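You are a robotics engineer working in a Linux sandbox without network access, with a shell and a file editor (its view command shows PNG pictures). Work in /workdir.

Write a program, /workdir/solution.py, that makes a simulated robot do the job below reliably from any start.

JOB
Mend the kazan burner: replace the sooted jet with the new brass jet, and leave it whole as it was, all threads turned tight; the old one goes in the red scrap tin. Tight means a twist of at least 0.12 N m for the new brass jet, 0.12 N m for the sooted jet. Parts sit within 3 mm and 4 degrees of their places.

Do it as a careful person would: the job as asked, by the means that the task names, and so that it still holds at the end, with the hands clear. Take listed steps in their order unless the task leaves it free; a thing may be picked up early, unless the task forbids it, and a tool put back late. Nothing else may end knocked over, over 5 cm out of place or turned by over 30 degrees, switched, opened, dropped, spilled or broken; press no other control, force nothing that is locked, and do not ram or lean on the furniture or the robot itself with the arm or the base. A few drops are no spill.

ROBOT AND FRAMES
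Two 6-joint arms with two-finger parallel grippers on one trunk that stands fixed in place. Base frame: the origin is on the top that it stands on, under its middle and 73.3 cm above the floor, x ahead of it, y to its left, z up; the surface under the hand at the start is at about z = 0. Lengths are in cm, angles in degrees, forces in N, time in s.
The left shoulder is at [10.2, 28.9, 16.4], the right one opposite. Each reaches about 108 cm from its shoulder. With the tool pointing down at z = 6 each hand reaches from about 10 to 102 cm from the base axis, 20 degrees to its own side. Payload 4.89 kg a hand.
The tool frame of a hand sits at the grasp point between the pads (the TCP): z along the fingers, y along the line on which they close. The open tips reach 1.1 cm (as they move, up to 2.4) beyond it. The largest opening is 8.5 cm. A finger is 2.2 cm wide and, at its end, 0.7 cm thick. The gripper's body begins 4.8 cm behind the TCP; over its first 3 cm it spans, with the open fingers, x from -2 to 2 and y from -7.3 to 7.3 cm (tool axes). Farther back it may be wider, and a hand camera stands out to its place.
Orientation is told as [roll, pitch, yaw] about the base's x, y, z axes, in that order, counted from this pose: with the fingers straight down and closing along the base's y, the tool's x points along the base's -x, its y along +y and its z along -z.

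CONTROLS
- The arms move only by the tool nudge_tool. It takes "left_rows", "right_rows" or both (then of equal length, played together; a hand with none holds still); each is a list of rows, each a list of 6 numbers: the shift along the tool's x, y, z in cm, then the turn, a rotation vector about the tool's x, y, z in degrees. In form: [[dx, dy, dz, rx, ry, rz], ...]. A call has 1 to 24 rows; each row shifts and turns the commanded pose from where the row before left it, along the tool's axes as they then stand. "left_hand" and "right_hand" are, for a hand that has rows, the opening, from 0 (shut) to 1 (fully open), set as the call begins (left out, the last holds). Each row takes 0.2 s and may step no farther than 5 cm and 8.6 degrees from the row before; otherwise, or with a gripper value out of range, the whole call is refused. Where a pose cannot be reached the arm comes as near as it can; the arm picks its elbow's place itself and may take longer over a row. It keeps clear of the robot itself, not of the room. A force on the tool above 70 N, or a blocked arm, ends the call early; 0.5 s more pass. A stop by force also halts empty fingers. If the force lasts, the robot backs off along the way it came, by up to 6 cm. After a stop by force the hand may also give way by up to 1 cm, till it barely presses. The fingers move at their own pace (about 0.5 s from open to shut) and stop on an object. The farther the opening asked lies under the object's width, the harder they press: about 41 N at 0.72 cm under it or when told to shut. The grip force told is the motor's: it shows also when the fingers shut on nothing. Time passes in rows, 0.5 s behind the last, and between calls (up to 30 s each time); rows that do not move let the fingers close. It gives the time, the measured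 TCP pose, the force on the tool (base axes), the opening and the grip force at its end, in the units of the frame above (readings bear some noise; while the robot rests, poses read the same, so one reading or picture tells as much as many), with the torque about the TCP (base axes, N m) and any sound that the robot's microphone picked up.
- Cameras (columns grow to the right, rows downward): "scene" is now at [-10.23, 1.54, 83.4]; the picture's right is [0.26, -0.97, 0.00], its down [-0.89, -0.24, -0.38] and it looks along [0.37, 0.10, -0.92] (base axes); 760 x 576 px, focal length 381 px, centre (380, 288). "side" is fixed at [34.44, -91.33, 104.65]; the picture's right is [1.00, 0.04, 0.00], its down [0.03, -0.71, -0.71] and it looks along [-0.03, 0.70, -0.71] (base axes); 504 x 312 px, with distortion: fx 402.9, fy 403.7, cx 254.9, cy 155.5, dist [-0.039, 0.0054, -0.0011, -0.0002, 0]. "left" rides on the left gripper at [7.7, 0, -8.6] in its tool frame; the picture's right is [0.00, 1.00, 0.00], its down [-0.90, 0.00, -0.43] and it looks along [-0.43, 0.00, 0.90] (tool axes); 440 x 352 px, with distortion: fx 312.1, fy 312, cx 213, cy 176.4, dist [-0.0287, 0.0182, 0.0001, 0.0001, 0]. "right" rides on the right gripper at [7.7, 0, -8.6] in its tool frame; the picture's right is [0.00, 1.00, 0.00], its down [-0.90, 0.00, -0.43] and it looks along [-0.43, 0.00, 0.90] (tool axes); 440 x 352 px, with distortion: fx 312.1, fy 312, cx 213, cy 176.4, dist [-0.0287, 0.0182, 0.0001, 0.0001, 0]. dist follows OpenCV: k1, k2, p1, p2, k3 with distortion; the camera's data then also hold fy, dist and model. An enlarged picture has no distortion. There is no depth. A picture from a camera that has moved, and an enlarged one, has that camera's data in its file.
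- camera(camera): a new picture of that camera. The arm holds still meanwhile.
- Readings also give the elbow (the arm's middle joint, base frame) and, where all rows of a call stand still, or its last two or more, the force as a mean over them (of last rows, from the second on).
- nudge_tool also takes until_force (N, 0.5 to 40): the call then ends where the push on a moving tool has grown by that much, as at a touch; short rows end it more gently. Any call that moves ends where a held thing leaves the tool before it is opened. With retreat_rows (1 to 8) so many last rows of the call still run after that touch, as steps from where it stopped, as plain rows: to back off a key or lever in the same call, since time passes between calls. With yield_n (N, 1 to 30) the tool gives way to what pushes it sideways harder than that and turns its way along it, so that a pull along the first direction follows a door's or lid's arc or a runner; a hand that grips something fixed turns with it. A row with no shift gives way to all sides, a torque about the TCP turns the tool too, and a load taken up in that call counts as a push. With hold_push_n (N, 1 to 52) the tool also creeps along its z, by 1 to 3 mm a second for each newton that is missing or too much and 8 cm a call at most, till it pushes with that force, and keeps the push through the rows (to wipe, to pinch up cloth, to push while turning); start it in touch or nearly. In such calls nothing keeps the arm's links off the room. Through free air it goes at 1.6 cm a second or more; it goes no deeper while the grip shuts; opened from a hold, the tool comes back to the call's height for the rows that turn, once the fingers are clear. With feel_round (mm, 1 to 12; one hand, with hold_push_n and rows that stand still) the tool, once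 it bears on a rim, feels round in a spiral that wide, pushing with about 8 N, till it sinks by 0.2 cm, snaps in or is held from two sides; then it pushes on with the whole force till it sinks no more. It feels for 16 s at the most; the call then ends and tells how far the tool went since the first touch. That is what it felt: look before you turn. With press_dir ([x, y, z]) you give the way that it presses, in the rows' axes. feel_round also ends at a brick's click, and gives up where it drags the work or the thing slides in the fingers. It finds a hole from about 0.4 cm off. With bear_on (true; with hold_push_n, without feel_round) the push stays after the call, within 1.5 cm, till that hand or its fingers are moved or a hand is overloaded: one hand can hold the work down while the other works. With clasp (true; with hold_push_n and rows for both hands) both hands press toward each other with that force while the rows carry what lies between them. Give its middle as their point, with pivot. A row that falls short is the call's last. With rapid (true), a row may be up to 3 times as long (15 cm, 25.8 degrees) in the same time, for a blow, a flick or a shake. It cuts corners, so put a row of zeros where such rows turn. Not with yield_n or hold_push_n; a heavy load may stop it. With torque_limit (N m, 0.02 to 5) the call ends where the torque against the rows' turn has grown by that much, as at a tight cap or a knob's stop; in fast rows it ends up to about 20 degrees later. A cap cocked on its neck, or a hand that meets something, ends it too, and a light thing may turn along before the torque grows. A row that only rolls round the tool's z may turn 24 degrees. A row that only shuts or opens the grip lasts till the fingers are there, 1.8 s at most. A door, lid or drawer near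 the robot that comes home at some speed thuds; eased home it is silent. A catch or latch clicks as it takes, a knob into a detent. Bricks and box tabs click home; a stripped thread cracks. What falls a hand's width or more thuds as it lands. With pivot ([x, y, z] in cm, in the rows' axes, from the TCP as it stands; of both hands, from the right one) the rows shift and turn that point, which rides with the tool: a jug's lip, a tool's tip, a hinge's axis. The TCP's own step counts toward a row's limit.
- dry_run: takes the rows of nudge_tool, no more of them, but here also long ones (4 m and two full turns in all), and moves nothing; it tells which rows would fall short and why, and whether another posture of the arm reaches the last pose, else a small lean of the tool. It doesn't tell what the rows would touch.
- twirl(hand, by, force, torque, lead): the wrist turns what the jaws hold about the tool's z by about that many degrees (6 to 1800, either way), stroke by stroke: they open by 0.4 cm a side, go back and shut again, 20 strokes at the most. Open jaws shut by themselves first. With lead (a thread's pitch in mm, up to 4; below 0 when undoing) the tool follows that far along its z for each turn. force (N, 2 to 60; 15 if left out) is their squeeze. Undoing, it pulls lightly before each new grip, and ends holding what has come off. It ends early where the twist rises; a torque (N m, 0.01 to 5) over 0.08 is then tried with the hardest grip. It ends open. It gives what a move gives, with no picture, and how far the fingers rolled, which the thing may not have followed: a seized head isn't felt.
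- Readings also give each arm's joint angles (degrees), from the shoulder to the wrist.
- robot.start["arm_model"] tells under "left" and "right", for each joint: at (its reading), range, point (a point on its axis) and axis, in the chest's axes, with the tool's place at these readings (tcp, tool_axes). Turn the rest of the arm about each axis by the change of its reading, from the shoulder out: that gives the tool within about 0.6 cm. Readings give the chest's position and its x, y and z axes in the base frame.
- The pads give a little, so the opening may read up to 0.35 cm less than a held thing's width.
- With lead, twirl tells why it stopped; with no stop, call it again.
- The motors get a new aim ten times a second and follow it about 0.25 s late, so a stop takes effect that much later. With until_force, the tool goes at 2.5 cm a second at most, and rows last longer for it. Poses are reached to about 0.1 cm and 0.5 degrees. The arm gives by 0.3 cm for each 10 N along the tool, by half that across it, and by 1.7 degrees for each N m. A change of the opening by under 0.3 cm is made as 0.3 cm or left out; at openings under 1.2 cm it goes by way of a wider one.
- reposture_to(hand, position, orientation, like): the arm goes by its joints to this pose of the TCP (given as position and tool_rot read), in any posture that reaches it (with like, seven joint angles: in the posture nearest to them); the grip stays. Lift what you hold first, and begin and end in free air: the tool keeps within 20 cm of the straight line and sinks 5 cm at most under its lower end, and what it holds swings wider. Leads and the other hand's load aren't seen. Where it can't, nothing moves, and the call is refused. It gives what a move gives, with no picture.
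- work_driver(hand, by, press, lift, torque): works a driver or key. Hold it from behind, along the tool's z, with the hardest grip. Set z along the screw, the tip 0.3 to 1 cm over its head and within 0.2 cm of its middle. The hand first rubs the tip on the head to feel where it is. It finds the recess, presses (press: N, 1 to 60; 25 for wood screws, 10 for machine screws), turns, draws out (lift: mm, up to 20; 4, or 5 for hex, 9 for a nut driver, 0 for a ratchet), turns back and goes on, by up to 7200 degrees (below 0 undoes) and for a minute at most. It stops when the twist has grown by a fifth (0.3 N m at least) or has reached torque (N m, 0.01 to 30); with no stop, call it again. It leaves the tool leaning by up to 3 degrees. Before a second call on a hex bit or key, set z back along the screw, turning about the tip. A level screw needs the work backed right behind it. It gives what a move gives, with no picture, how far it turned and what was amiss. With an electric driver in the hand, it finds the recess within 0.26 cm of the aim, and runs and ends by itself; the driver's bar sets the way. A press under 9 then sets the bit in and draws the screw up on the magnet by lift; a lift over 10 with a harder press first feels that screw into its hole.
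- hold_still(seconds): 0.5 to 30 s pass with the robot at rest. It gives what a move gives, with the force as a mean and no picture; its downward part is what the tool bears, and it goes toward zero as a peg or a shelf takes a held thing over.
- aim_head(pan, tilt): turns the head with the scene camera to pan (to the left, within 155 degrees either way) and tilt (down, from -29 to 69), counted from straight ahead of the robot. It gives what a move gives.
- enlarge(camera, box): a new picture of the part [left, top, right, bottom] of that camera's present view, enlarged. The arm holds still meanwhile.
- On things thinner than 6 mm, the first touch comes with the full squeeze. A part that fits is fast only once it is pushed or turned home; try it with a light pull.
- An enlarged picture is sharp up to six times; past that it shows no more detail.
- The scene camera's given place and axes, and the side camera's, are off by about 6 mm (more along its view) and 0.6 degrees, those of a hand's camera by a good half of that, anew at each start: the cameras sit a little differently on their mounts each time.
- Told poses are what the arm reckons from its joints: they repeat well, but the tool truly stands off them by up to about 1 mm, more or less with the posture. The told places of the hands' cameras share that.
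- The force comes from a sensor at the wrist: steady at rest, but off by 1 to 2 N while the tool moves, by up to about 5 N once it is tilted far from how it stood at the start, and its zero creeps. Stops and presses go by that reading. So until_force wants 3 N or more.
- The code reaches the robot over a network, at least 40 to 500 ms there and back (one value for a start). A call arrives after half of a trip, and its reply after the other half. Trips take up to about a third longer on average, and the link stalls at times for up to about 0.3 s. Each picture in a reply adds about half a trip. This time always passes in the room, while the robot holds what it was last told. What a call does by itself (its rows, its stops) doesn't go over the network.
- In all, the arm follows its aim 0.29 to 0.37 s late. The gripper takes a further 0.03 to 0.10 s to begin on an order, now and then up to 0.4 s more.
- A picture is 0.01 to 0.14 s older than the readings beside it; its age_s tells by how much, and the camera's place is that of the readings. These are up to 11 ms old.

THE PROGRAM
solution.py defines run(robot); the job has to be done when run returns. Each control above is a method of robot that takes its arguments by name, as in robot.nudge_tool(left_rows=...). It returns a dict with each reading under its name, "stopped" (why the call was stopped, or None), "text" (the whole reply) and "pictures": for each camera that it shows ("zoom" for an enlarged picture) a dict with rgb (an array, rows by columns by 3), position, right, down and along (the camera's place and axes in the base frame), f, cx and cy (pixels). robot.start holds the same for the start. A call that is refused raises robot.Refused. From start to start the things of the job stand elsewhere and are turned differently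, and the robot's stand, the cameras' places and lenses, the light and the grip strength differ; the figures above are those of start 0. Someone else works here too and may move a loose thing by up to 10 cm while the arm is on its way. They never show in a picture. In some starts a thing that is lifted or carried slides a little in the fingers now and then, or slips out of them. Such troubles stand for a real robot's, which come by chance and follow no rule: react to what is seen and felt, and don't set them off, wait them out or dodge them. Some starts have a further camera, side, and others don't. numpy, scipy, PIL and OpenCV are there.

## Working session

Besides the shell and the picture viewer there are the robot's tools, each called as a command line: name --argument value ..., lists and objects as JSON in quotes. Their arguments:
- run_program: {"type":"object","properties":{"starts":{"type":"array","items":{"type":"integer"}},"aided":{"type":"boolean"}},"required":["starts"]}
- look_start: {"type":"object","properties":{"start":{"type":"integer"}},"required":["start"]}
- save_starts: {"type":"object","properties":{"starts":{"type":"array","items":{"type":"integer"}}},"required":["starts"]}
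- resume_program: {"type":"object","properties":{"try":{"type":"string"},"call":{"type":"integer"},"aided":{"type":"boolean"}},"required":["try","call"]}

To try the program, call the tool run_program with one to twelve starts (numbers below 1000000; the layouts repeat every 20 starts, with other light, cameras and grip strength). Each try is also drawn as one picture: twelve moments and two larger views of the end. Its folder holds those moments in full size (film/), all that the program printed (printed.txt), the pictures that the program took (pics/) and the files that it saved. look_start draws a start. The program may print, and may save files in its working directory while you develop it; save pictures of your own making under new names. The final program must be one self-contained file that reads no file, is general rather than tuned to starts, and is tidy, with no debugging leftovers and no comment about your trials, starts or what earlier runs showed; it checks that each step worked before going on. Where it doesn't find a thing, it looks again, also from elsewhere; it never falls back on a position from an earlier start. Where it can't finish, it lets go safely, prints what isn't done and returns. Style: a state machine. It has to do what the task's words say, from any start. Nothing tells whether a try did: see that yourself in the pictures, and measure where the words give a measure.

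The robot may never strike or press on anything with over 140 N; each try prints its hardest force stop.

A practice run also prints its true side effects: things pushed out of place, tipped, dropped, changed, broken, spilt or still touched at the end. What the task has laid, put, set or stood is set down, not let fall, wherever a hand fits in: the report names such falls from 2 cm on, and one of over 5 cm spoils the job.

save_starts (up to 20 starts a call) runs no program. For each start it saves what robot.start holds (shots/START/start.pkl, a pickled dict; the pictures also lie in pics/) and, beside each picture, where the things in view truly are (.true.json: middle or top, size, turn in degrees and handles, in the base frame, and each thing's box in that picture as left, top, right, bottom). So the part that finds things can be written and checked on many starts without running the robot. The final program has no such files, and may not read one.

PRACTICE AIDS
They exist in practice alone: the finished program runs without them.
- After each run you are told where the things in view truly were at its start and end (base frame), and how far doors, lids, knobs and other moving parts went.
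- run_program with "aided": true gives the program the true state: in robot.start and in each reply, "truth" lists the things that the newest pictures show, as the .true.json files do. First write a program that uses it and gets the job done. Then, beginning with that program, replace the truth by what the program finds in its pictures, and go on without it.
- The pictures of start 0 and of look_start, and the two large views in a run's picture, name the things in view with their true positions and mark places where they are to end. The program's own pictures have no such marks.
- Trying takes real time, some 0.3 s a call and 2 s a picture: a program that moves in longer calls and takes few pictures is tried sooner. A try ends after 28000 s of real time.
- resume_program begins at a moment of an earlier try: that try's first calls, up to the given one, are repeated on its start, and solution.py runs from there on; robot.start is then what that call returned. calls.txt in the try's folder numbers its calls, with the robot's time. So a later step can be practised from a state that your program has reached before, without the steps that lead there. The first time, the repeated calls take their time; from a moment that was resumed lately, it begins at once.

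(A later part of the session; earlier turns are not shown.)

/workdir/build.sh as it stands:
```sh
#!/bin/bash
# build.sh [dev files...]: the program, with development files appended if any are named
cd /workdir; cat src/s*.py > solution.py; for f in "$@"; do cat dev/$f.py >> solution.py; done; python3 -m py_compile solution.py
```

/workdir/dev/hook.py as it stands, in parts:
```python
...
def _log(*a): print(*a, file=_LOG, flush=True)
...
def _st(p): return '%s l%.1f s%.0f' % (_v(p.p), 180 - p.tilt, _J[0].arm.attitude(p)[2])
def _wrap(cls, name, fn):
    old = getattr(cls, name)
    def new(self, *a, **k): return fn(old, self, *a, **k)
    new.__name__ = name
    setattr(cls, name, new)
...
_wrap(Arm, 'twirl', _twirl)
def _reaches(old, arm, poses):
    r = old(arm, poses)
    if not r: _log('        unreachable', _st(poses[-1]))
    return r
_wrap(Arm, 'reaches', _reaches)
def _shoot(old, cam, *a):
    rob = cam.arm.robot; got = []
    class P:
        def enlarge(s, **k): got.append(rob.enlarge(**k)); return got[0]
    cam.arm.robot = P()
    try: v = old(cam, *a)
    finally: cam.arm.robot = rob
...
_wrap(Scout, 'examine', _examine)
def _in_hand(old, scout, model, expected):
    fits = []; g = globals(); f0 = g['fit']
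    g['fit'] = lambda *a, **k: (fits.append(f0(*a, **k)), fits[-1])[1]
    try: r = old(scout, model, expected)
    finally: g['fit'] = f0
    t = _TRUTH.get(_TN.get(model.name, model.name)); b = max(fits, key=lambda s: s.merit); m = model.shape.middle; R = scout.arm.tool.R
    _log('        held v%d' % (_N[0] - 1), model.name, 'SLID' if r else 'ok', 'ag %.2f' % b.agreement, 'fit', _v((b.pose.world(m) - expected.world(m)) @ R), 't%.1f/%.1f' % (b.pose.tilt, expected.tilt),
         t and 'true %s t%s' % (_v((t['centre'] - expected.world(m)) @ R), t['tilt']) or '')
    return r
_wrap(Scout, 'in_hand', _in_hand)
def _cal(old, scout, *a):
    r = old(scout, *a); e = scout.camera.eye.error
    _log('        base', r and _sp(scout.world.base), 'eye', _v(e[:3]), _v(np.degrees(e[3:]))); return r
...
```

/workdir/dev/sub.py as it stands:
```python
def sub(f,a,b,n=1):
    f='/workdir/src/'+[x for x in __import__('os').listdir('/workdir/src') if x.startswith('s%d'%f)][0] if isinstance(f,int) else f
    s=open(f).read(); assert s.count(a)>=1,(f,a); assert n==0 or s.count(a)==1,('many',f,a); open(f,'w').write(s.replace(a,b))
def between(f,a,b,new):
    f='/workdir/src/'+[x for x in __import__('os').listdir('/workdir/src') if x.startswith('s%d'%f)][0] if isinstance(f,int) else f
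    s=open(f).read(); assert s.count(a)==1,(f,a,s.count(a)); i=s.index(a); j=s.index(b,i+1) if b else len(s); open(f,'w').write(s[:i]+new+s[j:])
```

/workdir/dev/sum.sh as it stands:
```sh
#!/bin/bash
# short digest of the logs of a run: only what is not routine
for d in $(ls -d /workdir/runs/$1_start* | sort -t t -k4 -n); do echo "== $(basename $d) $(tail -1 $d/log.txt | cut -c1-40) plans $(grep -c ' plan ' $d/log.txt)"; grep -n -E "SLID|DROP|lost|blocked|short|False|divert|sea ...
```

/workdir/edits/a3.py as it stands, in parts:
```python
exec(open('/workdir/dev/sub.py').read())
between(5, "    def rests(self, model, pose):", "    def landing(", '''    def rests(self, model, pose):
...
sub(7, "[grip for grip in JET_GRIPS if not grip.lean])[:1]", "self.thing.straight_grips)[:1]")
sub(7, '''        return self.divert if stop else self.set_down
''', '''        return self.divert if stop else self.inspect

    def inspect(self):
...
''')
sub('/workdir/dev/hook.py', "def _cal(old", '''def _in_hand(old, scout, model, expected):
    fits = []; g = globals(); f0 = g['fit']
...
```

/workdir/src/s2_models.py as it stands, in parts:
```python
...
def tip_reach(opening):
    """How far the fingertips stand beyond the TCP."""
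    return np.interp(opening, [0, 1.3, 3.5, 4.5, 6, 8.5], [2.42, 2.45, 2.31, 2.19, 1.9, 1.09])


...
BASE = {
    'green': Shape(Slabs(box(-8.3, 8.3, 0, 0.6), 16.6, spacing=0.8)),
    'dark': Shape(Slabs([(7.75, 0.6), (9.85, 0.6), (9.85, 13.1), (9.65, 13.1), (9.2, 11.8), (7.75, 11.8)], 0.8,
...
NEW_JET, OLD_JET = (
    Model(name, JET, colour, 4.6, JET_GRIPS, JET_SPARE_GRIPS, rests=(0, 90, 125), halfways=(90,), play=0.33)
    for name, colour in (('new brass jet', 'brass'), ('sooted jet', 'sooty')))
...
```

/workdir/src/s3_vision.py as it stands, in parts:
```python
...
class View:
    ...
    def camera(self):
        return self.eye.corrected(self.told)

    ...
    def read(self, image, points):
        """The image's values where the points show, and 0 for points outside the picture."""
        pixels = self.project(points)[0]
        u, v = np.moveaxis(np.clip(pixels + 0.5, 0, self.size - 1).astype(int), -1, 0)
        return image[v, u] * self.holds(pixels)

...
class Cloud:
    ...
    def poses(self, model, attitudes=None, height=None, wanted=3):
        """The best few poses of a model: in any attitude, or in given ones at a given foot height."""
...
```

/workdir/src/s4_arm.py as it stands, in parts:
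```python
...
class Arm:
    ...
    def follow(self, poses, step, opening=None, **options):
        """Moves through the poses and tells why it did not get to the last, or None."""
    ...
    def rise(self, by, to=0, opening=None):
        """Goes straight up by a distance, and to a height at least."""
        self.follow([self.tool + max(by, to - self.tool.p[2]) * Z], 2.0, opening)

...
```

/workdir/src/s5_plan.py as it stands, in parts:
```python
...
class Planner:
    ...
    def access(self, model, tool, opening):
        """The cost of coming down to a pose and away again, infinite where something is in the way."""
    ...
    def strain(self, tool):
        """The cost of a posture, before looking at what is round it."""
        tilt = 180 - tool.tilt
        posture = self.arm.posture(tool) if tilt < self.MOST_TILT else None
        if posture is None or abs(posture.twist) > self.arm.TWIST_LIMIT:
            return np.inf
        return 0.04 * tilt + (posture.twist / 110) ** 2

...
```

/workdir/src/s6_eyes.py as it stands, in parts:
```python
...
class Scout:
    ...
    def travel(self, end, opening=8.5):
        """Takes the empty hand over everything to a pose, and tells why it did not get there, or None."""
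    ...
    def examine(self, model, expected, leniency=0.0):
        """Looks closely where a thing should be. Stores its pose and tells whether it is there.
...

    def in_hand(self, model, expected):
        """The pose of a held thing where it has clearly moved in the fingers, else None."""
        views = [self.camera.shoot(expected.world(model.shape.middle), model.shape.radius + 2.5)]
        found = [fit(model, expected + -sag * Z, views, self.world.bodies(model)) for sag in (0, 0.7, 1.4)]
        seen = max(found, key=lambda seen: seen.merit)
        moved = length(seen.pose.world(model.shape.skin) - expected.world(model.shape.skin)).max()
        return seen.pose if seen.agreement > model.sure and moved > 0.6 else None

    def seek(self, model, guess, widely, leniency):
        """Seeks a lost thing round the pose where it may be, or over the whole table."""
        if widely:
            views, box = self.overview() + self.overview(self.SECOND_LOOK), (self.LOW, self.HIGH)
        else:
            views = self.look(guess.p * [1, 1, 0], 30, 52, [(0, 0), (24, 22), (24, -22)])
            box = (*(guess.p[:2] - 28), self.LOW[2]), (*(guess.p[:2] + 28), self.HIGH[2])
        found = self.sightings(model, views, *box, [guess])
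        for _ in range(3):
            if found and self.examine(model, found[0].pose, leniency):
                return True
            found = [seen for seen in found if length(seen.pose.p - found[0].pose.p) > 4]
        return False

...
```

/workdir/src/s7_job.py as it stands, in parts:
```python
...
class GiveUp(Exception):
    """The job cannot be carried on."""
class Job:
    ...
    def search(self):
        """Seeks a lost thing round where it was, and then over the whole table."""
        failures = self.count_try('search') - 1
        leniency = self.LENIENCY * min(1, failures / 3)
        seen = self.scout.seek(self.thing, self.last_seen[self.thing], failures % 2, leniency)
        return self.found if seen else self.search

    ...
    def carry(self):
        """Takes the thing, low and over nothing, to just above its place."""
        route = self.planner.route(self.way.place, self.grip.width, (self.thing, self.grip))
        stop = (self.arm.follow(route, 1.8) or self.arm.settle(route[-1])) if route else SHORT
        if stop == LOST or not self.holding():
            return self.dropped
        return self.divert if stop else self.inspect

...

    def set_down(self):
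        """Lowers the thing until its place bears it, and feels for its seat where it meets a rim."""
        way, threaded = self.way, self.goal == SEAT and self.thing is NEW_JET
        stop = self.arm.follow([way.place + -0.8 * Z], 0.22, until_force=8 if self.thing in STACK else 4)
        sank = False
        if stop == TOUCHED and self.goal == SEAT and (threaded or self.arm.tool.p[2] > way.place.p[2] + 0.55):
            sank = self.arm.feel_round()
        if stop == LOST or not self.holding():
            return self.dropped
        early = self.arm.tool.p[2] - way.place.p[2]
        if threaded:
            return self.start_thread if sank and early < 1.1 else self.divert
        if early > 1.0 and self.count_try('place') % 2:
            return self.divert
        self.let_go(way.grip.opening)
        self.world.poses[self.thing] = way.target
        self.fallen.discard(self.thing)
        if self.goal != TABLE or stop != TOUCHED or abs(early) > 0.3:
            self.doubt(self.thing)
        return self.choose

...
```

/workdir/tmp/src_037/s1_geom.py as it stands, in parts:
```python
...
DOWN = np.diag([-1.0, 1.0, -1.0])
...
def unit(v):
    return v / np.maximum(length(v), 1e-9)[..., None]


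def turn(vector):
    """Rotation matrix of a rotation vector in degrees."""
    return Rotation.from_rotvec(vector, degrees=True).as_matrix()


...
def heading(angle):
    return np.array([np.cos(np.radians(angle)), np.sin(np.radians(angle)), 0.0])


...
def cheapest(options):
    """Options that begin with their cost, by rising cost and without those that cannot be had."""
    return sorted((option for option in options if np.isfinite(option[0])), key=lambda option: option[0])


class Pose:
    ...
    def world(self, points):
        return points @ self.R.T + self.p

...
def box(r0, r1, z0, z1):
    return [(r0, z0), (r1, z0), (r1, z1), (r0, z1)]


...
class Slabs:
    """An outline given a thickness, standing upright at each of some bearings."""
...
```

```bash
cd /workdir && tail -25 runs/042_start9/log.txt | cut -c1-170; echo; tail -22 runs/042_start3/log.txt | cut -c1-170
```

```text
  523 plan        sooted jet     the table cpu0.0  
  523 plan        sooted jet     the table cpu0.1 lean 0 pick (32.05 10.04 9.48) l1.1 s122 place (42.00 50.00 0.00) t0.0 y32 
  536 carry       sooted jet     the table cpu2.3  w 2.31 z 4.83
        held v34 sooted jet ok ag 0.48 fit (3.65 0.02 -5.46) t62.6/0.3 true (0.05 0.00 0.15) t1
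  536 inspect     sooted jet     the table cpu0.1  
        stop touched (41.97 49.98 2.95) l0.3 s122 w 2.31 F [ 0.7 -0.9 -0.1] Tz 0.02 
  542 set_down    sooted jet     the table cpu0.0  
        seen v35-36 scrap tin True (22.14 -9.81 0.03) t1.5 y55 ag 0.65 su 0.66 err (-0.03 -0.04 -0.05) true t0 
  556 locate      scrap tin      the tin   cpu1.2  
        seen v37-38 sooted jet True (41.98 49.99 -0.00) t0.5 y32 ag 0.83 su 0.54 err (-0.00 -0.01 0.00) true t0 rival t134 su 0.36
  569 locate      sooted jet     the tin   cpu3.5  
  569 plan        sooted jet     the tin   cpu1.1 lean 45 pick (42.79 48.74 2.67) l45.0 s-58 place (22.17 -9.84 0.40) t0.0 y32 
  585 grasp       sooted jet     the tin   cpu0.1  w 2.31 z 2.67
  614 carry       sooted jet     the tin   cpu3.8  w 2.31 z 4.57
        held v39 sooted jet SLID ag 0.59 fit (2.82 -0.03 -5.04) t14.4/0.2 true (0.02 0.01 0.02) t0
  614 inspect     sooted jet     the tin   cpu0.1  
  614 plan        sooted jet     the table cpu0.1  
        unreachable (8.74 -25.28 2.67) l45.0 s-60
        unreachable (9.28 -24.74 2.67) l45.0 s-30
        unreachable (9.47 -24.00 2.67) l45.0 s-180
        unreachable (9.28 -24.74 2.67) l45.0 s-210
        unreachable (9.47 -24.00 2.67) l45.0 s-180
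        unreachable (8.74 -25.28 2.67) l45.0 s-60
give_up GiveUp('no place for the sooted jet') 
        stop touched (23.01 -11.10 3.03) l45.2 s-58 w 2.31 F [-2.4  0.5  1.6] Tz -0.18 

        seen v31-32 new brass jet True (31.00 -22.95 0.97) t87.6 y-120 ag 0.87 su 0.67 err (-0.04 -0.09 -0.01) true t90 rival t7 su 0.63
  230 locate      new brass jet  the table cpu3.4  
  230 plan        new brass jet  the table cpu0.5 lean 45 pick (29.68 -25.22 2.66) l45.0 s-119 place (32.00 -18.00 0.00) t0.0 y31 
        unreachable (28.47 -27.37 7.14) l45.0 s-119
        unreachable (28.47 -27.37 7.14) l45.0 s-119
  230 grasp       new brass jet  the table cpu0.1  w 8.53 z 11.09
        seen v33-34 new brass jet True (31.00 -22.92 1.03) t87.8 y-120 ag 0.88 su 0.69 err (-0.04 -0.08 -0.01) true t90 rival t2 su 0.58
  243 locate      new brass jet  the table cpu3.2  
  243 plan        new brass jet  the table cpu0.5 lean 45 pick (29.67 -25.20 2.66) l45.0 s61 place (32.00 -18.00 0.00) t0.0 y91 
        unreachable (28.44 -27.34 7.14) l45.0 s61
        unreachable (28.44 -27.34 7.14) l45.0 s61
  243 grasp       new brass jet  the table cpu0.2  w 8.53 z 11.09
        seen v35-36 new brass jet True (31.01 -22.94 1.02) t87.3 y-119 ag 0.85 su 0.66 err (-0.03 -0.10 -0.01) true t90 rival t1 su 0.58
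  255 locate      new brass jet  the table cpu3.4  
  255 plan        new brass jet  the table cpu0.5 lean 45 pick (29.70 -25.23 2.66) l45.0 s-118 place (32.00 -18.00 0.00) t0.0 y32 
        unreachable (28.50 -27.39 7.14) l45.0 s-118
        unreachable (28.50 -27.39 7.14) l45.0 s-118
  255 grasp       new brass jet  the table cpu0.1  w 8.53 z 11.03
        seen v37-38 new brass jet True (31.01 -22.94 1.02) t88.0 y-120 ag 0.88 su 0.66 err (-0.04 -0.10 -0.01) true t90 rival t2 su 0.57
  269 locate      new brass jet  the table cpu3.4  
give_up GiveUp('new brass jet: no success with "the table"') 
        short (32.56 -26.72 29.24) l20.8 s-137 want (32.65 -26.89 38.00) l21.2 s-137 [ 59.7  60.2   0.    2.8  42.5  93.8 -76.8]
```

```bash
cd /workdir && grep -h " held v" runs/042_start*/log.txt | python3 -c "
import sys,re,numpy as np
for l in sys.stdin:
    m=re.search(r'true \((.*?)\) t(\d+)',l); e=float(re.search(r' t[\d.]+/([\d.]+)',l).group(1))
    big = m and (np.linalg.norm([float(x) for x in m.group(1).split()])>0.35 or abs(int(m.group(2))-e)>5)
    if 'SLID' in l or big: print('TRUE ' if big else 'false', ' '.join(l.split())[:120])
" | sort | awk '{k=$1 $4 $5; c[k]++; if ($1=="TRUE" || c[k]<5) print}'; grep -c " held v" runs/042_start*/log.txt | tr '\n' ' '
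```

```text
TRUE  held v15 new brass jet ok ag 0.87 fit (0.06 0.04 -0.04) t91.8/89.8 true (0.24 -0.03 -0.28) t106
TRUE  held v18 new brass jet ok ag 0.44 fit (2.80 -0.01 -3.65) t48.9/0.4 true (2.56 -0.12 -4.70) t7
TRUE  held v22 new brass jet ok ag 0.96 fit (0.06 -0.04 -0.04) t5.5/0.3 true (0.04 0.17 -0.17) t14
TRUE  held v30 burner head ok ag 0.69 fit (-0.08 0.11 0.10) t2.8/0.1 true (-0.17 -0.32 -0.20) t5
TRUE  held v36 sooted jet SLID ag 0.65 fit (1.20 0.13 -1.34) t31.6/0.4 true (0.55 -0.07 -1.15) t10
TRUE  held v37 sooted jet ok ag 0.42 fit (5.75 0.14 -6.68) t63.3/90.3 true (-0.61 -0.10 0.26) t50
TRUE  held v42 new brass jet SLID ag 0.83 fit (0.34 -0.02 -0.47) t2.0/0.3 true (-0.44 0.03 0.35) t19
TRUE  held v43 new brass jet ok ag 0.79 fit (-0.01 0.00 -0.04) t0.3/0.2 true (-0.83 0.10 0.78) t21
TRUE  held v48 new brass jet ok ag 0.82 fit (0.07 -0.07 0.03) t4.0/0.3 true (-0.80 -0.13 0.97) t19
TRUE  held v49 sooted jet ok ag 0.44 fit (4.85 -0.19 -6.02) t97.2/89.7 true (-0.08 0.01 0.04) t96
TRUE  held v55 new brass jet ok ag 0.77 fit (0.20 -0.10 -0.36) t3.4/0.2 true (-0.50 0.12 0.07) t19
false held v14 new brass jet SLID ag 0.87 fit (-0.21 0.04 0.36) t74.1/90.2 true (0.03 -0.03 0.09) t90
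false held v17 new brass jet SLID ag 0.87 fit (-2.57 0.10 4.72) t7.0/0.2 true (-0.04 0.01 0.03) t0
false held v21 new brass jet SLID ag 0.96 fit (0.01 -0.14 0.26) t13.9/0.2 true (-0.03 -0.02 0.10) t0
false held v21 support ring SLID ag 0.62 fit (0.18 0.01 -0.29) t3.4/0.2 true (0.02 0.01 -0.01) t2
false held v29 burner head SLID ag 0.81 fit (0.18 0.30 0.22) t6.2/0.2 true (-0.00 0.03 0.06) t1
false held v31 burner head SLID ag 0.77 fit (0.29 -0.05 0.00) t4.6/0.2 true (-0.00 0.01 0.05) t1
false held v31 sooted jet SLID ag 0.75 fit (0.75 0.01 -0.46) t15.3/0.0 true (-0.03 -0.03 0.20) t1
false held v35 sooted jet SLID ag 0.61 fit (-0.58 0.02 1.10) t9.0/0.4 true (-0.10 -0.01 -0.01) t1
false held v37 sooted jet SLID ag 0.63 fit (2.75 -0.25 -3.51) t28.1/0.2 true (-0.01 -0.01 0.06) t1
false held v39 sooted jet SLID ag 0.59 fit (2.82 -0.03 -5.04) t14.4/0.2 true (0.02 0.01 0.02) t0
false held v41 new brass jet SLID ag 0.75 fit (0.53 -0.04 -0.24) t19.5/0.4 true (0.05 -0.04 0.08) t0
runs/042_start1/log.txt:7 runs/042_start11/log.txt:9 runs/042_start14/log.txt:11 runs/042_start15/log.txt:10 runs/042_start17/log.txt:6 runs/042_start19/log.txt:10 runs/042_start2/log.txt:6 runs/042_start3/log.txt:1 runs/042_start4/log.txt:8 runs/042_start5/log.txt:13 runs/042_start7/log.txt:8 runs/042_start9/log.txt:8 
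```

```bash
cd /workdir && dev/sum.sh 042 130 16
```

```text
== 042_start1 give_up GiveUp('sooted jet: no success w plans 34
11: held v14 new brass jet SLID ag 0.87 fit (-0.21 0.04 0.36) t74.1/90.2 true (0.03 -0.03 0.09) t90
34: held v21 support ring SLID ag 0.62 fit (0.18 0.01 -0.29) t3.4/0.2 true (0.02 0.01 -0.01) t2
48: stop lost (35.70 48.94 4.44) l0.2 s14 w 0.0 F [0. 0.1 0.9] Tz -0.04 
53: 323 search flame cap the table cpu4.3 
83: stop lost (36.99 7.19 10.91) l0.6 s97 w 0.0 F [ 0.2 -0.7 0.8] Tz -0.02 
88: 602 search sooted jet the tin cpu8.3 
93: 628 drag sooted jet the table cpu1.2 
94: seen v51-52 sooted jet False (39.41 10.18 0.89) t11.7 y154 ag 0.55 su 0.48 err true t90 rival t22 su 0.43
97: 681 search sooted jet the table cpu8.3 
102: seen v60-61 sooted jet False (39.63 10.70 0.70) t21.0 y47 ag 0.58 su 0.45 err true t90 rival t27 su 0.41
105: 771 search sooted jet the tin cpu8.5 
110: 784 drag sooted jet the table cpu0.5 
118: 831 drag sooted jet the table cpu0.9 
126: 880 drag sooted jet the table cpu1.0 
134: 918 drag sooted jet the table cpu0.8 
142: 967 drag sooted jet the table cpu0.9 
== 042_start11         stop touched (31.98 9.98 7.77) l plans 11
93: held v44 new brass jet SLID ag 0.77 fit (0.91 0.01 -0.70) t21.1/0.3 true (0.03 -0.01 -0.00) t0
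96:give_up GiveUp('no place for the new brass jet') 
== 042_start14 give_up GiveUp('new brass jet: no succes plans 29
12: 119 drag new brass jet the table cpu0.7 
29: held v21 new brass jet SLID ag 0.96 fit (0.01 -0.14 0.26) t13.9/0.2 true (-0.03 -0.02 0.10) t0
59: stop lost (46.40 37.67 5.16) l0.2 s-0 w 0.0 F [-0.7 0.3 0.2] Tz 0.0 
64: 371 search flame ring the table cpu3.6 
96: held v48 sooted jet SLID ag 0.86 fit (0.12 -0.05 0.03) t19.7/0.3 true (0.07 -0.00 0.09) t1
111: held v54 new brass jet SLID ag 0.73 fit (0.46 -0.13 -0.10) t19.2/0.4 true (-0.06 -0.03 -0.02) t0
122: seen v56-57 new brass jet False None err true t126 
125: 759 search new brass jet its seat cpu8.4 
127: 759 drag new brass jet the table cpu0.4 
132: 798 drag new brass jet the table cpu0.6 
136: 812 drag new brass jet the table cpu0.4 
140: 828 drag new brass jet the table cpu0.4 
144: 842 drag new brass jet the table cpu0.4 
148: 856 drag new brass jet the table cpu0.4 
153: 870 drag new brass jet the table cpu0.4 
157: 884 drag new brass jet the table cpu0.4 
== 042_start15         stop touched (32.08 9.97 7.61) l plans 12
20: held v17 new brass jet SLID ag 0.87 fit (-2.57 0.10 4.72) t7.0/0.2 true (-0.04 0.01 0.03) t0
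99: held v49 new brass jet SLID ag 0.78 fit (0.87 0.03 -0.71) t21.2/0.1 true (0.03 -0.04 0.01) t0
104:give_up GiveUp('no place for the new brass jet') 
== 042_start17         stop touched (25.49 -11.95 3.07) plans 9
10: stop lost (42.84 36.66 4.60) l20.3 s-3 w 0.0 F [0.5 0.8 0.3] Tz 0.06 
15: 176 search new brass jet the table cpu6.9 
47: stop lost (34.79 57.61 4.51) l0.1 s15 w 0.0 F [-0.1 0.5 -0.5] Tz 0.01 
52: 392 search flame cap the table cpu4.2 
83: held v47 sooted jet SLID ag 0.69 fit (0.64 0.12 -0.91) t10.4/0.3 true (0.00 -0.04 -0.07) t1
92:give_up GiveUp('no place for the sooted jet') 
== 042_start19         stop touched (32.75 9.51 7.79) l plans 11
85: held v41 new brass jet SLID ag 0.75 fit (0.53 -0.04 -0.24) t19.5/0.4 true (0.05 -0.04 0.08) t0
89: held v42 new brass jet SLID ag 0.83 fit (0.34 -0.02 -0.47) t2.0/0.3 true (-0.44 0.03 0.35) t19
98: 660 divert new brass jet the table cpu0.0 
99:give_up GiveUp('no place for the new brass jet') 
== 042_start2         stop touched (28.98 -15.00 3.41) plans 7
61: held v31 sooted jet SLID ag 0.75 fit (0.75 0.01 -0.46) t15.3/0.0 true (-0.03 -0.03 0.20) t1
68:give_up GiveUp('no place for the sooted jet') 
== 042_start3         short (32.56 -26.72 29.24) l20.8 plans 12
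88:give_up GiveUp('new brass jet: no success with "the table"') 
89: short (32.56 -26.72 29.24) l20.8 s-137 want (32.65 -26.89 38.00) l21.2 s-137 [ 59.7 60.2 0. 2.8 42.5 93.8 -76.8]
== 042_start4         stop touched (56.08 16.02 2.86)  plans 9
31: stop blocked (39.91 49.64 3.02) l0.3 s-0 w 5.4 F [-0.6 -0.4 -2.7] Tz -0.01 stopped in row 14 (left hand): the force on the too
58: held v31 burner head SLID ag 0.77 fit (0.29 -0.05 0.00) t4.6/0.2 true (-0.00 0.01 0.05) t1
77: held v37 sooted jet SLID ag 0.63 fit (2.75 -0.25 -3.51) t28.1/0.2 true (-0.01 -0.01 0.06) t1
79:give_up GiveUp('no place for the sooted jet') 
== 042_start5         stop touched (37.69 14.45 7.64)  plans 14
56: held v29 burner head SLID ag 0.81 fit (0.18 0.30 0.22) t6.2/0.2 true (-0.00 0.03 0.06) t1
74: held v35 sooted jet SLID ag 0.61 fit (-0.58 0.02 1.10) t9.0/0.4 true (-0.10 -0.01 -0.01) t1
78: held v36 sooted jet SLID ag 0.65 fit (1.20 0.13 -1.34) t31.6/0.4 true (0.55 -0.07 -1.15) t10
97: held v42 sooted jet SLID ag 0.86 fit (-0.14 -0.13 -0.06) t75.3/90.1 true (-0.03 -0.07 -0.04) t91
108: held v47 new brass jet SLID ag 0.77 fit (0.85 0.09 -0.96) t20.2/0.5 true (0.06 0.05 0.01) t1
117: 703 divert new brass jet the table cpu0.0 
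118:give_up GiveUp('no place for the new brass jet') 
== 042_start7         stop touched (32.08 9.92 7.80) l plans 11
10: seen v14-15 new brass jet False None err true t90 
13: 183 search new brass jet the table cpu7.1 
75: stop lost (24.36 4.37 17.97) l0.5 s92 w 0.0 F [0.5 0.5 0.1] Tz -0.01 
80: 650 search sooted jet the tin cpu8.5 
97: held v53 new brass jet SLID ag 0.77 fit (1.01 -0.06 -0.89) t20.5/0.4 true (0.11 0.04 -0.01) t1
100:give_up GiveUp('no place for the new brass jet') 
== 042_start9         stop touched (23.01 -11.10 3.03) plans 10
82: held v39 sooted jet SLID ag 0.59 fit (2.82 -0.03 -5.04) t14.4/0.2 true (0.02 0.01 0.02) t0
91:give_up GiveUp('no place for the sooted jet') 
```

```bash
cd /workdir && cat > edits/a4.py <<'EOF'
exec(open('/workdir/dev/sub.py').read())
between(6, "    def in_hand(self", "    def seek(", "")
between(7, "        return self.divert if stop else self.inspect", "    def set_down(", "        return self.divert if stop else self.set_down\n\n")
between('/workdir/dev/hook.py', "def _in_hand(", "def _cal(old", "")
between('/workdir/dev/hook.py', "def _reaches(", "_wrap(Arm, 'reaches'", '''def _reaches(old, arm, poses):
    rob = arm.robot; got = []
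    class P:
        def dry_run(s, **k): got.append(rob.dry_run(**k)); return got[0]
    arm.robot = P()
    try: r = old(arm, poses)
    finally: arm.robot = rob
    if not r: _log('        unreachable', _st(poses[-1]), got[0]['text'][:330].replace('\\n', ' '))
    return r
''')
EOF
python3 edits/a4.py; sed -n 108,135p runs/042_start14/log.txt | cut -c1-180; cat dev/t5.py dev/t2.py
```

```text
  664 plan        new brass jet  its seat  cpu3.4 lean 0 pick (30.26 -18.54 2.78) l0.0 s-14 place (31.96 9.98 4.60) t0.0 y90 
  680 grasp       new brass jet  its seat  cpu0.0  w 2.36 z 2.75
  690 carry       new brass jet  its seat  cpu1.6  w 2.36 z 10.26
        held v54 new brass jet SLID ag 0.73 fit (0.46 -0.13 -0.10) t19.2/0.4 true (-0.06 -0.03 -0.02) t0
  690 inspect     new brass jet  its seat  cpu0.1  
  690 plan        new brass jet  its seat  cpu0.3 lean 0 pick (31.95 10.05 10.26) l0.4 s-15 place (31.96 9.98 4.60) t0.0 y70 
  694 carry       new brass jet  its seat  cpu0.1  w 2.36 z 9.50
        held v55 new brass jet ok ag 0.77 fit (0.20 -0.10 -0.36) t3.4/0.2 true (-0.50 0.12 0.07) t19
  694 inspect     new brass jet  its seat  cpu0.1  
        stop touched (32.72 9.58 7.94) l19.1 s-35 w 2.36 F [-0.4 -0.6  0.3] Tz 0.0 
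        stop sank (32.65 9.48 7.73) l19.4 s-36 w 2.36 F [-0.6  1.3  1.7] Tz 0.01 
  702 set_down    new brass jet  its seat  cpu0.0  
        twirl {'by': 500, 'lead': 1.25, 'force': 20, 'torque': 0.25} -> the twist at the wrist rose to the torque asked fo 19.0 (32.79 9.63 7.70) l19.4 s-123 3.52
  719 start_thread new brass jet  its seat  cpu0.0  
        seen v56-57 new brass jet False None err  true t126 
  728 locate      new brass jet  its seat  cpu1.9  
        seen v61-62 new brass jet True (46.53 3.45 1.75) t116.3 y124 ag 0.77 su 0.58 err (-0.06 0.03 -0.01) true t126 rival t25 su 0.61
  759 search      new brass jet  its seat  cpu8.4  
  759 plan        new brass jet  the table cpu0.4  
  759 drag        new brass jet  the table cpu0.4  
        seen v63-64 new brass jet True (46.39 3.49 2.16) t126.7 y122 ag 0.93 su 0.81 err (-0.05 -0.03 -0.01) true t126 rival t133 su 0.63
  776 locate      new brass jet  the table cpu4.1  
  776 plan        new brass jet  the table cpu0.4  
        stop touched (45.36 4.73 5.06) l25.1 s30 w 0.0 F [0.1 0.6 0.8] Tz -0.07 
  798 drag        new brass jet  the table cpu0.6  
        seen v65-66 new brass jet True (46.83 5.26 2.12) t126.7 y121 ag 0.94 su 0.79 err (-0.03 -0.01 -0.02) true t126 rival t55 su 0.66
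  812 locate      new brass jet  the table cpu3.9  
  812 plan        new brass jet  the table cpu0.4  
exec(open('dev/off.py').read())
run=sys.argv[1]; nv=int(sys.argv[2]) if len(sys.argv)>2 else 5
vs=views(run,range(nv))
fs=FreeSpace.__new__(FreeSpace); vars(fs).update(load('runs/%s/free.pkl'%run))
im=np.dstack([np.clip(fs.floor/10+.5,0,1)*255,(fs.space[:,:,3]>0)*255,(fs.space[:,:,15]>0)*255]).astype('u1')[::-1,::-1]
im=cv2.resize(im,None,fx=3.2,fy=3.2,interpolation=cv2.INTER_NEAREST)
print(fs.walls)
grid([draw(x,[]) for x in vs]+[im],3)
exec(open('dev/off.py').read())
run=sys.argv[1]; ns=[int(a) for a in sys.argv[2:]]
vs=views(run,ns)
grid([draw(x,[]) for x in vs],4)
for t in vs[-1].d['truth'] or []: print({k:v for k,v in t.items() if k!='box'})
```

```bash
cd /workdir && sed -n 78,135p runs/042_start1/log.txt | cut -c1-170
```

```text
        twirl {'by': -1800, 'lead': -1.25, 'force': 30, 'torque': 0.6} ->  -850.0 (37.00 15.03 7.69) l0.7 s129 3.59
        stop touched (37.00 15.02 7.70) l0.7 s129 w 2.39 F [0.6 0.  0.1] Tz -0.01 
        twirl {'by': -1800, 'lead': -1.25, 'force': 30, 'torque': 0.3} -> it has come off its thread and is still held -540.0 (36.96 15.03 8.40) l0.4 s129 2.39
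  568 loosen      sooted jet     the tin   cpu0.4  
  568 plan        sooted jet     the tin   cpu0.1 lean 0 pick (36.96 15.01 9.38) l0.4 s129 place (29.10 -15.02 0.40) t0.0 y-81 
        stop lost (36.99 7.19 10.91) l0.6 s97 w 0.0 F [ 0.2 -0.7  0.8] Tz -0.02 
  572 carry       sooted jet     the tin   cpu1.8  w 0.00 z 10.91
  574 dropped     sooted jet     the tin   cpu0.0  
  574 locate      sooted jet     the tin   cpu0.0  
        seen v47-48 sooted jet True (39.64 9.95 1.22) t24.1 y179 ag 0.66 su 0.51 err (-0.37 -0.21 0.59) true t90 rival t34 su 0.59
  602 search      sooted jet     the tin   cpu8.3  
        seen v49-50 scrap tin True (29.05 -15.00 0.05) t2.5 y89 ag 0.64 su 0.62 err (0.10 0.01 -0.05) true t0 
  614 locate      scrap tin      the tin   cpu1.1  
  614 plan        sooted jet     the table cpu0.5  
  614 plan        sooted jet     the table cpu0.6  
  628 drag        sooted jet     the table cpu1.2  
        seen v51-52 sooted jet False (39.41 10.18 0.89) t11.7 y154 ag 0.55 su 0.48 err  true t90 rival t22 su 0.43
  643 locate      sooted jet     the table cpu4.4  
        seen v56-57 sooted jet True (38.73 9.37 3.14) t111.4 y-118 ag 0.67 su 0.44 err (0.06 -0.00 0.59) true t90 rival t30 su 0.41
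  681 search      sooted jet     the table cpu8.3  
        seen v58-59 scrap tin True (29.09 -14.95 0.09) t1.7 y90 ag 0.61 su 0.60 err (0.10 0.02 -0.05) true t0 
  694 locate      scrap tin      the tin   cpu1.0  
  694 plan        sooted jet     the tin   cpu0.3 lean 130 pick (39.35 9.29 4.41) l27.0 s-139 place (29.10 -16.48 1.59) t90.0 y-105 
  710 grasp       sooted jet     the tin   cpu0.2  w 4.00 z 7.51
        seen v60-61 sooted jet False (39.63 10.70 0.70) t21.0 y47 ag 0.58 su 0.45 err  true t90 rival t27 su 0.41
  730 locate      sooted jet     the tin   cpu4.5  
        seen v65-66 sooted jet True (39.68 9.56 1.49) t100.6 y126 ag 0.67 su 0.52 err (-0.98 -0.54 -0.78) true t90 rival t22 su 0.50
  771 search      sooted jet     the tin   cpu8.5  
        seen v67-68 scrap tin True (29.09 -14.96 0.04) t2.0 y90 ag 0.63 su 0.62 err (0.08 0.02 -0.05) true t0 
  784 locate      scrap tin      the tin   cpu1.1  
  784 plan        sooted jet     the table cpu0.4  
  784 plan        sooted jet     the table cpu0.4  
  784 drag        sooted jet     the table cpu0.5  
        seen v69-70 sooted jet True (38.56 10.44 2.00) t90.7 y36 ag 0.90 su 0.77 err (-0.03 0.03 -0.02) true t90 rival t116 su 0.58
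  799 locate      sooted jet     the table cpu4.0  
        seen v71-72 scrap tin True (29.05 -15.03 0.07) t2.5 y89 ag 0.63 su 0.61 err (0.09 -0.01 -0.05) true t0 
  812 locate      scrap tin      the tin   cpu1.0  
  812 plan        sooted jet     the table cpu0.4  
  812 plan        sooted jet     the table cpu0.4  
        stop touched (38.99 12.05 5.43) l24.8 s-90 w 0.0 F [0.1 1.6 2.7] Tz -0.09 
  831 drag        sooted jet     the table cpu0.9  
        seen v73-74 sooted jet True (38.58 10.42 2.36) t98.9 y173 ag 0.70 su 0.47 err (-0.00 -0.04 0.12) true t90 rival t17 su 0.47
  850 locate      sooted jet     the table cpu4.8  
        seen v75-76 scrap tin True (29.07 -14.98 0.06) t1.6 y90 ag 0.64 su 0.63 err (0.07 -0.01 -0.05) true t0 
  863 locate      scrap tin      the tin   cpu1.1  
  863 plan        sooted jet     the table cpu0.4  
  863 plan        sooted jet     the table cpu0.4  
        stop touched (38.99 11.89 5.48) l25.1 s-90 w 0.0 F [-0.3  1.   2.7] Tz -0.04 
  880 drag        sooted jet     the table cpu1.0  
        seen v77-78 sooted jet True (38.44 10.57 2.00) t88.4 y168 ag 0.74 su 0.49 err (0.04 0.01 0.04) true t90 rival t27 su 0.48
  888 locate      sooted jet     the table cpu3.7  
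        seen v79-80 scrap tin True (29.11 -14.99 0.05) t1.7 y90 ag 0.63 su 0.62 err (0.10 -0.00 -0.05) true t0 
  901 locate      scrap tin      the tin   cpu1.0  
  901 plan        sooted jet     the table cpu0.4  
  901 plan        sooted jet     the table cpu0.4  
        stop touched (38.90 12.07 5.41) l25.3 s-90 w 0.0 F [-0.3  1.4  2.6] Tz -0.08 
  918 drag        sooted jet     the table cpu0.8  
        seen v81-82 sooted jet True (38.41 10.49 2.24) t99.4 y164 ag 0.71 su 0.43 err (-0.06 -0.06 -0.01) true t90 rival t19 su 0.48
```

```bash
cd /workdir && python3 dev/t2.py 042_start1 47 48 69 70 73 74 77 78 | cut -c1-200 && cp tmp/a.png tmp/b.png && python3 dev/t5.py 042_start14
```

```text
{'name': 'burner head', 'centre': [58.1, 33.9, 3.9], 'size': [11.2, 11.2, 7.8], 'yaw': -91.0, 'tilt': 0, 'foot_top_z': [0.0, 7.8]}
{'name': 'brass flame ring', 'centre': [64.1, 14.0, 0.9], 'size': [10.0, 10.0, 1.8], 'yaw': -91.0, 'tilt': 0, 'foot_top_z': [0.0, 1.8]}
{'name': 'flame cap', 'centre': [34.2, 47.9, 0.7], 'size': [10.6, 10.6, 1.3], 'yaw': -96.0, 'tilt': 0, 'foot_top_z': [0.0, 1.3]}
{'name': 'kazan support ring', 'centre': [8.0, -22.1, 1.7], 'size': [18.4, 18.4, 3.4], 'yaw': -90.0, 'tilt': 0, 'foot_top_z': [0.0, 3.4]}
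{'name': 'new brass jet', 'centre': [44.0, 46.0, 1.5], 'size': [2.4, 2.4, 3.0], 'yaw': 77.0, 'tilt': 0, 'foot_top_z': [0.0, 3.0]}
{'name': 'sooted jet', 'centre': [39.7, 11.3, 2.0], 'size': [2.4, 2.4, 3.0], 'yaw': 119.0, 'tilt': 90, 'foot_top_z': [0.5, 3.6]}
{'name': 'gorelka scrap', 'top': [29.0, -15.0, 0.4], 'size': [10.4, 8.4], 'yaw': -90.0}
{'name': 'red scrap tin', 'centre': [29.0, -15.0, 1.3], 'size': [11.0, 9.0, 2.5], 'yaw': -90.0, 'tilt': 0, 'foot_top_z': [0.0, 2.5]}
{'name': 'leaflet', 'centre': [60.0, -19.1, 13.3], 'size': [42.0, 19.3, 26.5], 'yaw': -84.0, 'tilt': 0, 'foot_top_z': [0.0, 26.5]}
[73. 75.]
```

View /workdir/tmp/b.png

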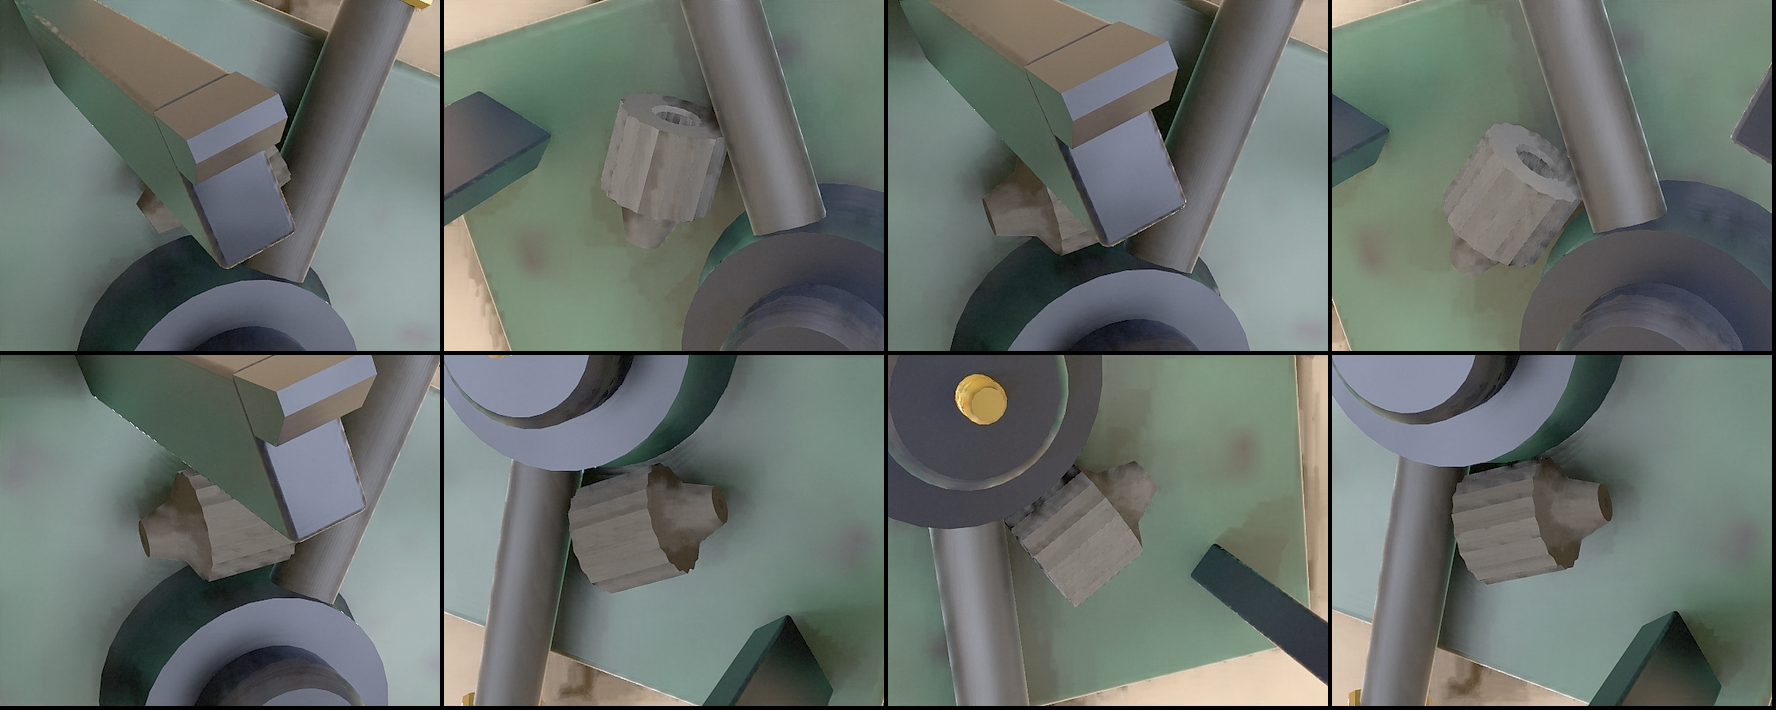

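View /workdir/tmp/a.png

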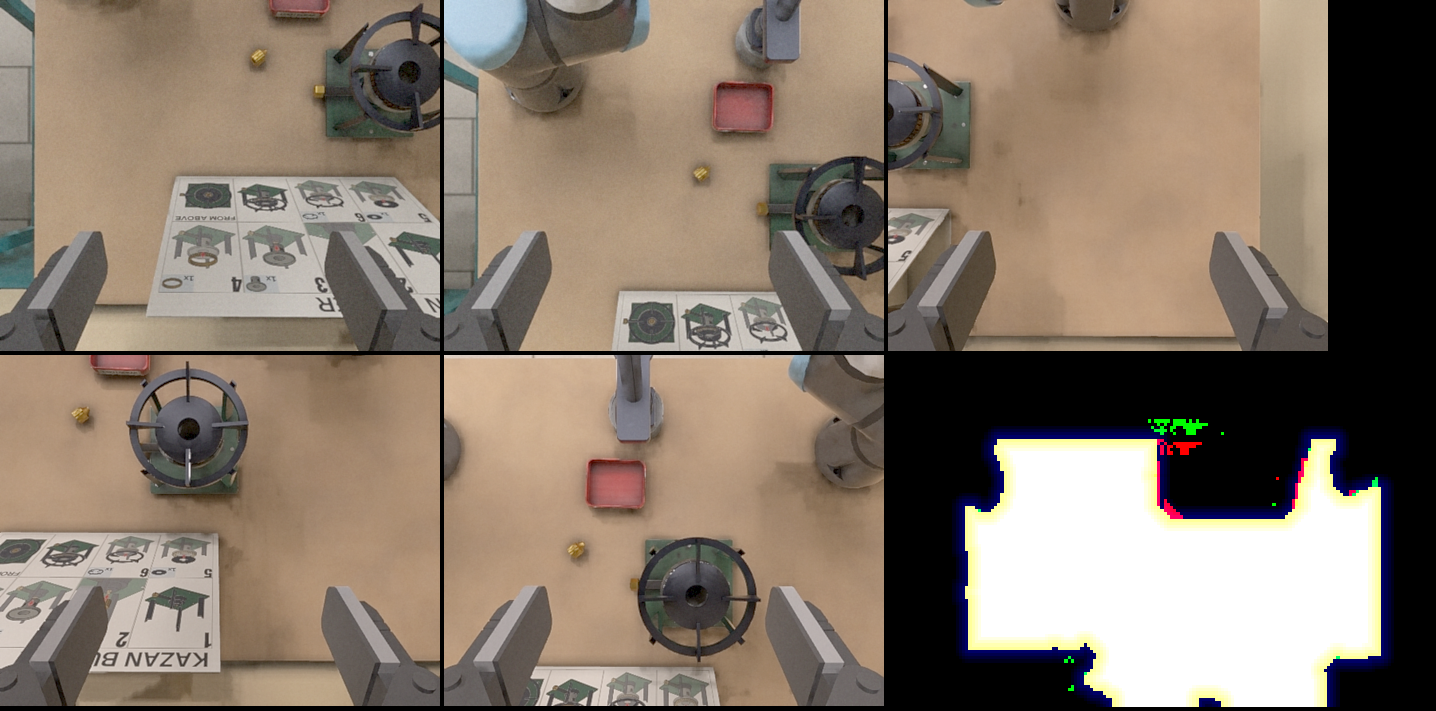

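```bash
cd /workdir && cat dev/mkresume.py; grep -n "enlarge" runs/042_start1/calls.txt | sed -n '70,72p' | cut -c1-150; awk 'NR>=395 && NR<=412' runs/042_start1/calls.txt | cut -c1-200
```

```text
"""mkresume.py RUN VIEW 'python statements on job' : solution.py that takes up the job from the state saved with that view"""
import sys,pickle,zlib,base64,subprocess,numpy as np
run,n,code=sys.argv[1],int(sys.argv[2]),sys.argv[3]
d=pickle.load(open('/workdir/runs/%s/v%03d.pkl'%(run,n),'rb')); d={k:d[k] for k in('error','shift','table','base','poses')}
f=pickle.load(open('/workdir/runs/%s/free.pkl'%run,'rb')); d['free']={k:(np.minimum(v,20).astype('f2') if v.ndim>1 else v) for k,v in f.items()}
subprocess.run(['/workdir/build.sh','hook']+sys.argv[4:])
open('/workdir/solution.py','a').write('''
_STATE = %r
def _start(job):
    import zlib, base64
    d = pickle.loads(zlib.decompress(base64.b64decode(_STATE))); w = job.world; eye = job.scout.camera.eye
    eye.error, eye.shift, eye.table = d['error'], d['shift'], d['table']
    M = {m.name: m for m in (*STACK, NEW_JET, OLD_JET, TIN)}
    w.base = Pose(*d['base']); w.poses = {M[k]: Pose(*p) for k, p in d['poses'].items()}
    w.free = FreeSpace.__new__(FreeSpace); vars(w.free).update({k: v.astype(float) for k, v in d['free'].items()})
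    for m in M.values(): job.last_seen[m] = w.base
    job.arm.rise(8)
    %s
    return job.choose
Job.make_room = _start
_run = run
def run(robot):
    robot.start['pictures'] = {s: robot.camera(camera=s)['pictures'][s] for s in ('left', 'right')}
    _run(robot)
'''%(base64.b64encode(zlib.compress(pickle.dumps(d))).decode(),code))
435:435 794.9 s enlarge
439:439 799.5 s enlarge
443:443 807.9 s enlarge
395 721.5 s enlarge
396 722.1 s dry_run
397 727.6 s nudge_tool
398 729.3 s nudge_tool
399 730.4 s nudge_tool
400 730.5 s enlarge
401 734.4 s dry_run
402 737.9 s nudge_tool
403 739.0 s nudge_tool
404 739.1 s enlarge
405 739.4 s dry_run
406 742.1 s nudge_tool
407 743.2 s nudge_tool
408 743.3 s enlarge
409 743.5 s dry_run
410 747.0 s nudge_tool
411 748.2 s nudge_tool
412 748.2 s enlarge
```

```bash
cd /workdir && python3 - <<'EOF'
exec(open('/workdir/dev/sub.py').read())
sub(2,"Slabs(box(-8.3, 8.3, 0, 0.6), 16.6, spacing=0.8)","Slabs(box(-8.3, 8.3, 0, 0.8), 16.6, spacing=0.8)")
EOF
cat > dev/x_drag.py <<'EOF'

def _where(job):
    r = job.robot.camera(camera='left')
    t = next((t for t in r['truth'] if t['name'] == 'sooted jet'), None)
    return t and (t['centre'], t['tilt'], t['yaw'])
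def experiment(job):
    w, arm, pl, m = job.world, job.arm, job.planner, OLD_JET
    job.thing = m
    for rel, force in ((90, 4), (0, 4), (0, 10), (90, 4)):
        job.scout.examine(m, w.poses[m], 0.2)
        pose = w.poses[m]; mid = pose.world(0.95 * Z); ax = unit(pose.axis * [1, 1, 0])
        d = turn(rel * Z) @ ax
        if d @ (mid - w.base.p) < 0: d = -d
        top = mid + 1.19 * Z - 0.4 * d
        leans = [0 * Z] + [a * heading(b) for a in (10, 20) for b in range(0, 360, 45)]
        tools = [Pose(top, turn(l) @ turn(y * Z) @ DOWN) @ Pose(-tip_reach(0) * Z) for l in leans for y in range(0, 360, 15)]
        costs = [pl.strain(t) + pl.access(m, t, 0) + pl.access(m, t + 2.5 * d, 0) for t in tools]
        best = cheapest(zip(costs, tools))
        print('rel', rel, 'force', force, 'dir', d.round(2), 'mid', mid.round(2), 'options', len(best), _where(job))
        if not best: continue
        tool = best[0][1]
        job.scout.travel(tool + 4 * Z, 0)
        s = arm.follow([tool + -0.6 * Z], 0.3, until_force=4)
        print('  touch', s, _st(arm.tool), 'tip', arm.tool.world(2.42 * Z).round(2), arm.read('ft_force'), _where(job))
        for k in range(3):
            s = arm.follow([arm.tool + 0.83 * d], 0.2, hold_push_n=force)
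            print('  drag', s, 'tip', arm.tool.world(2.42 * Z).round(2), arm.read('ft_force'), _where(job))
        arm.rise(5)
    raise GiveUp('end')
EOF
python3 dev/mkresume.py 042_start1 71 "experiment(job)" x_drag
```

```text
(no output)
```

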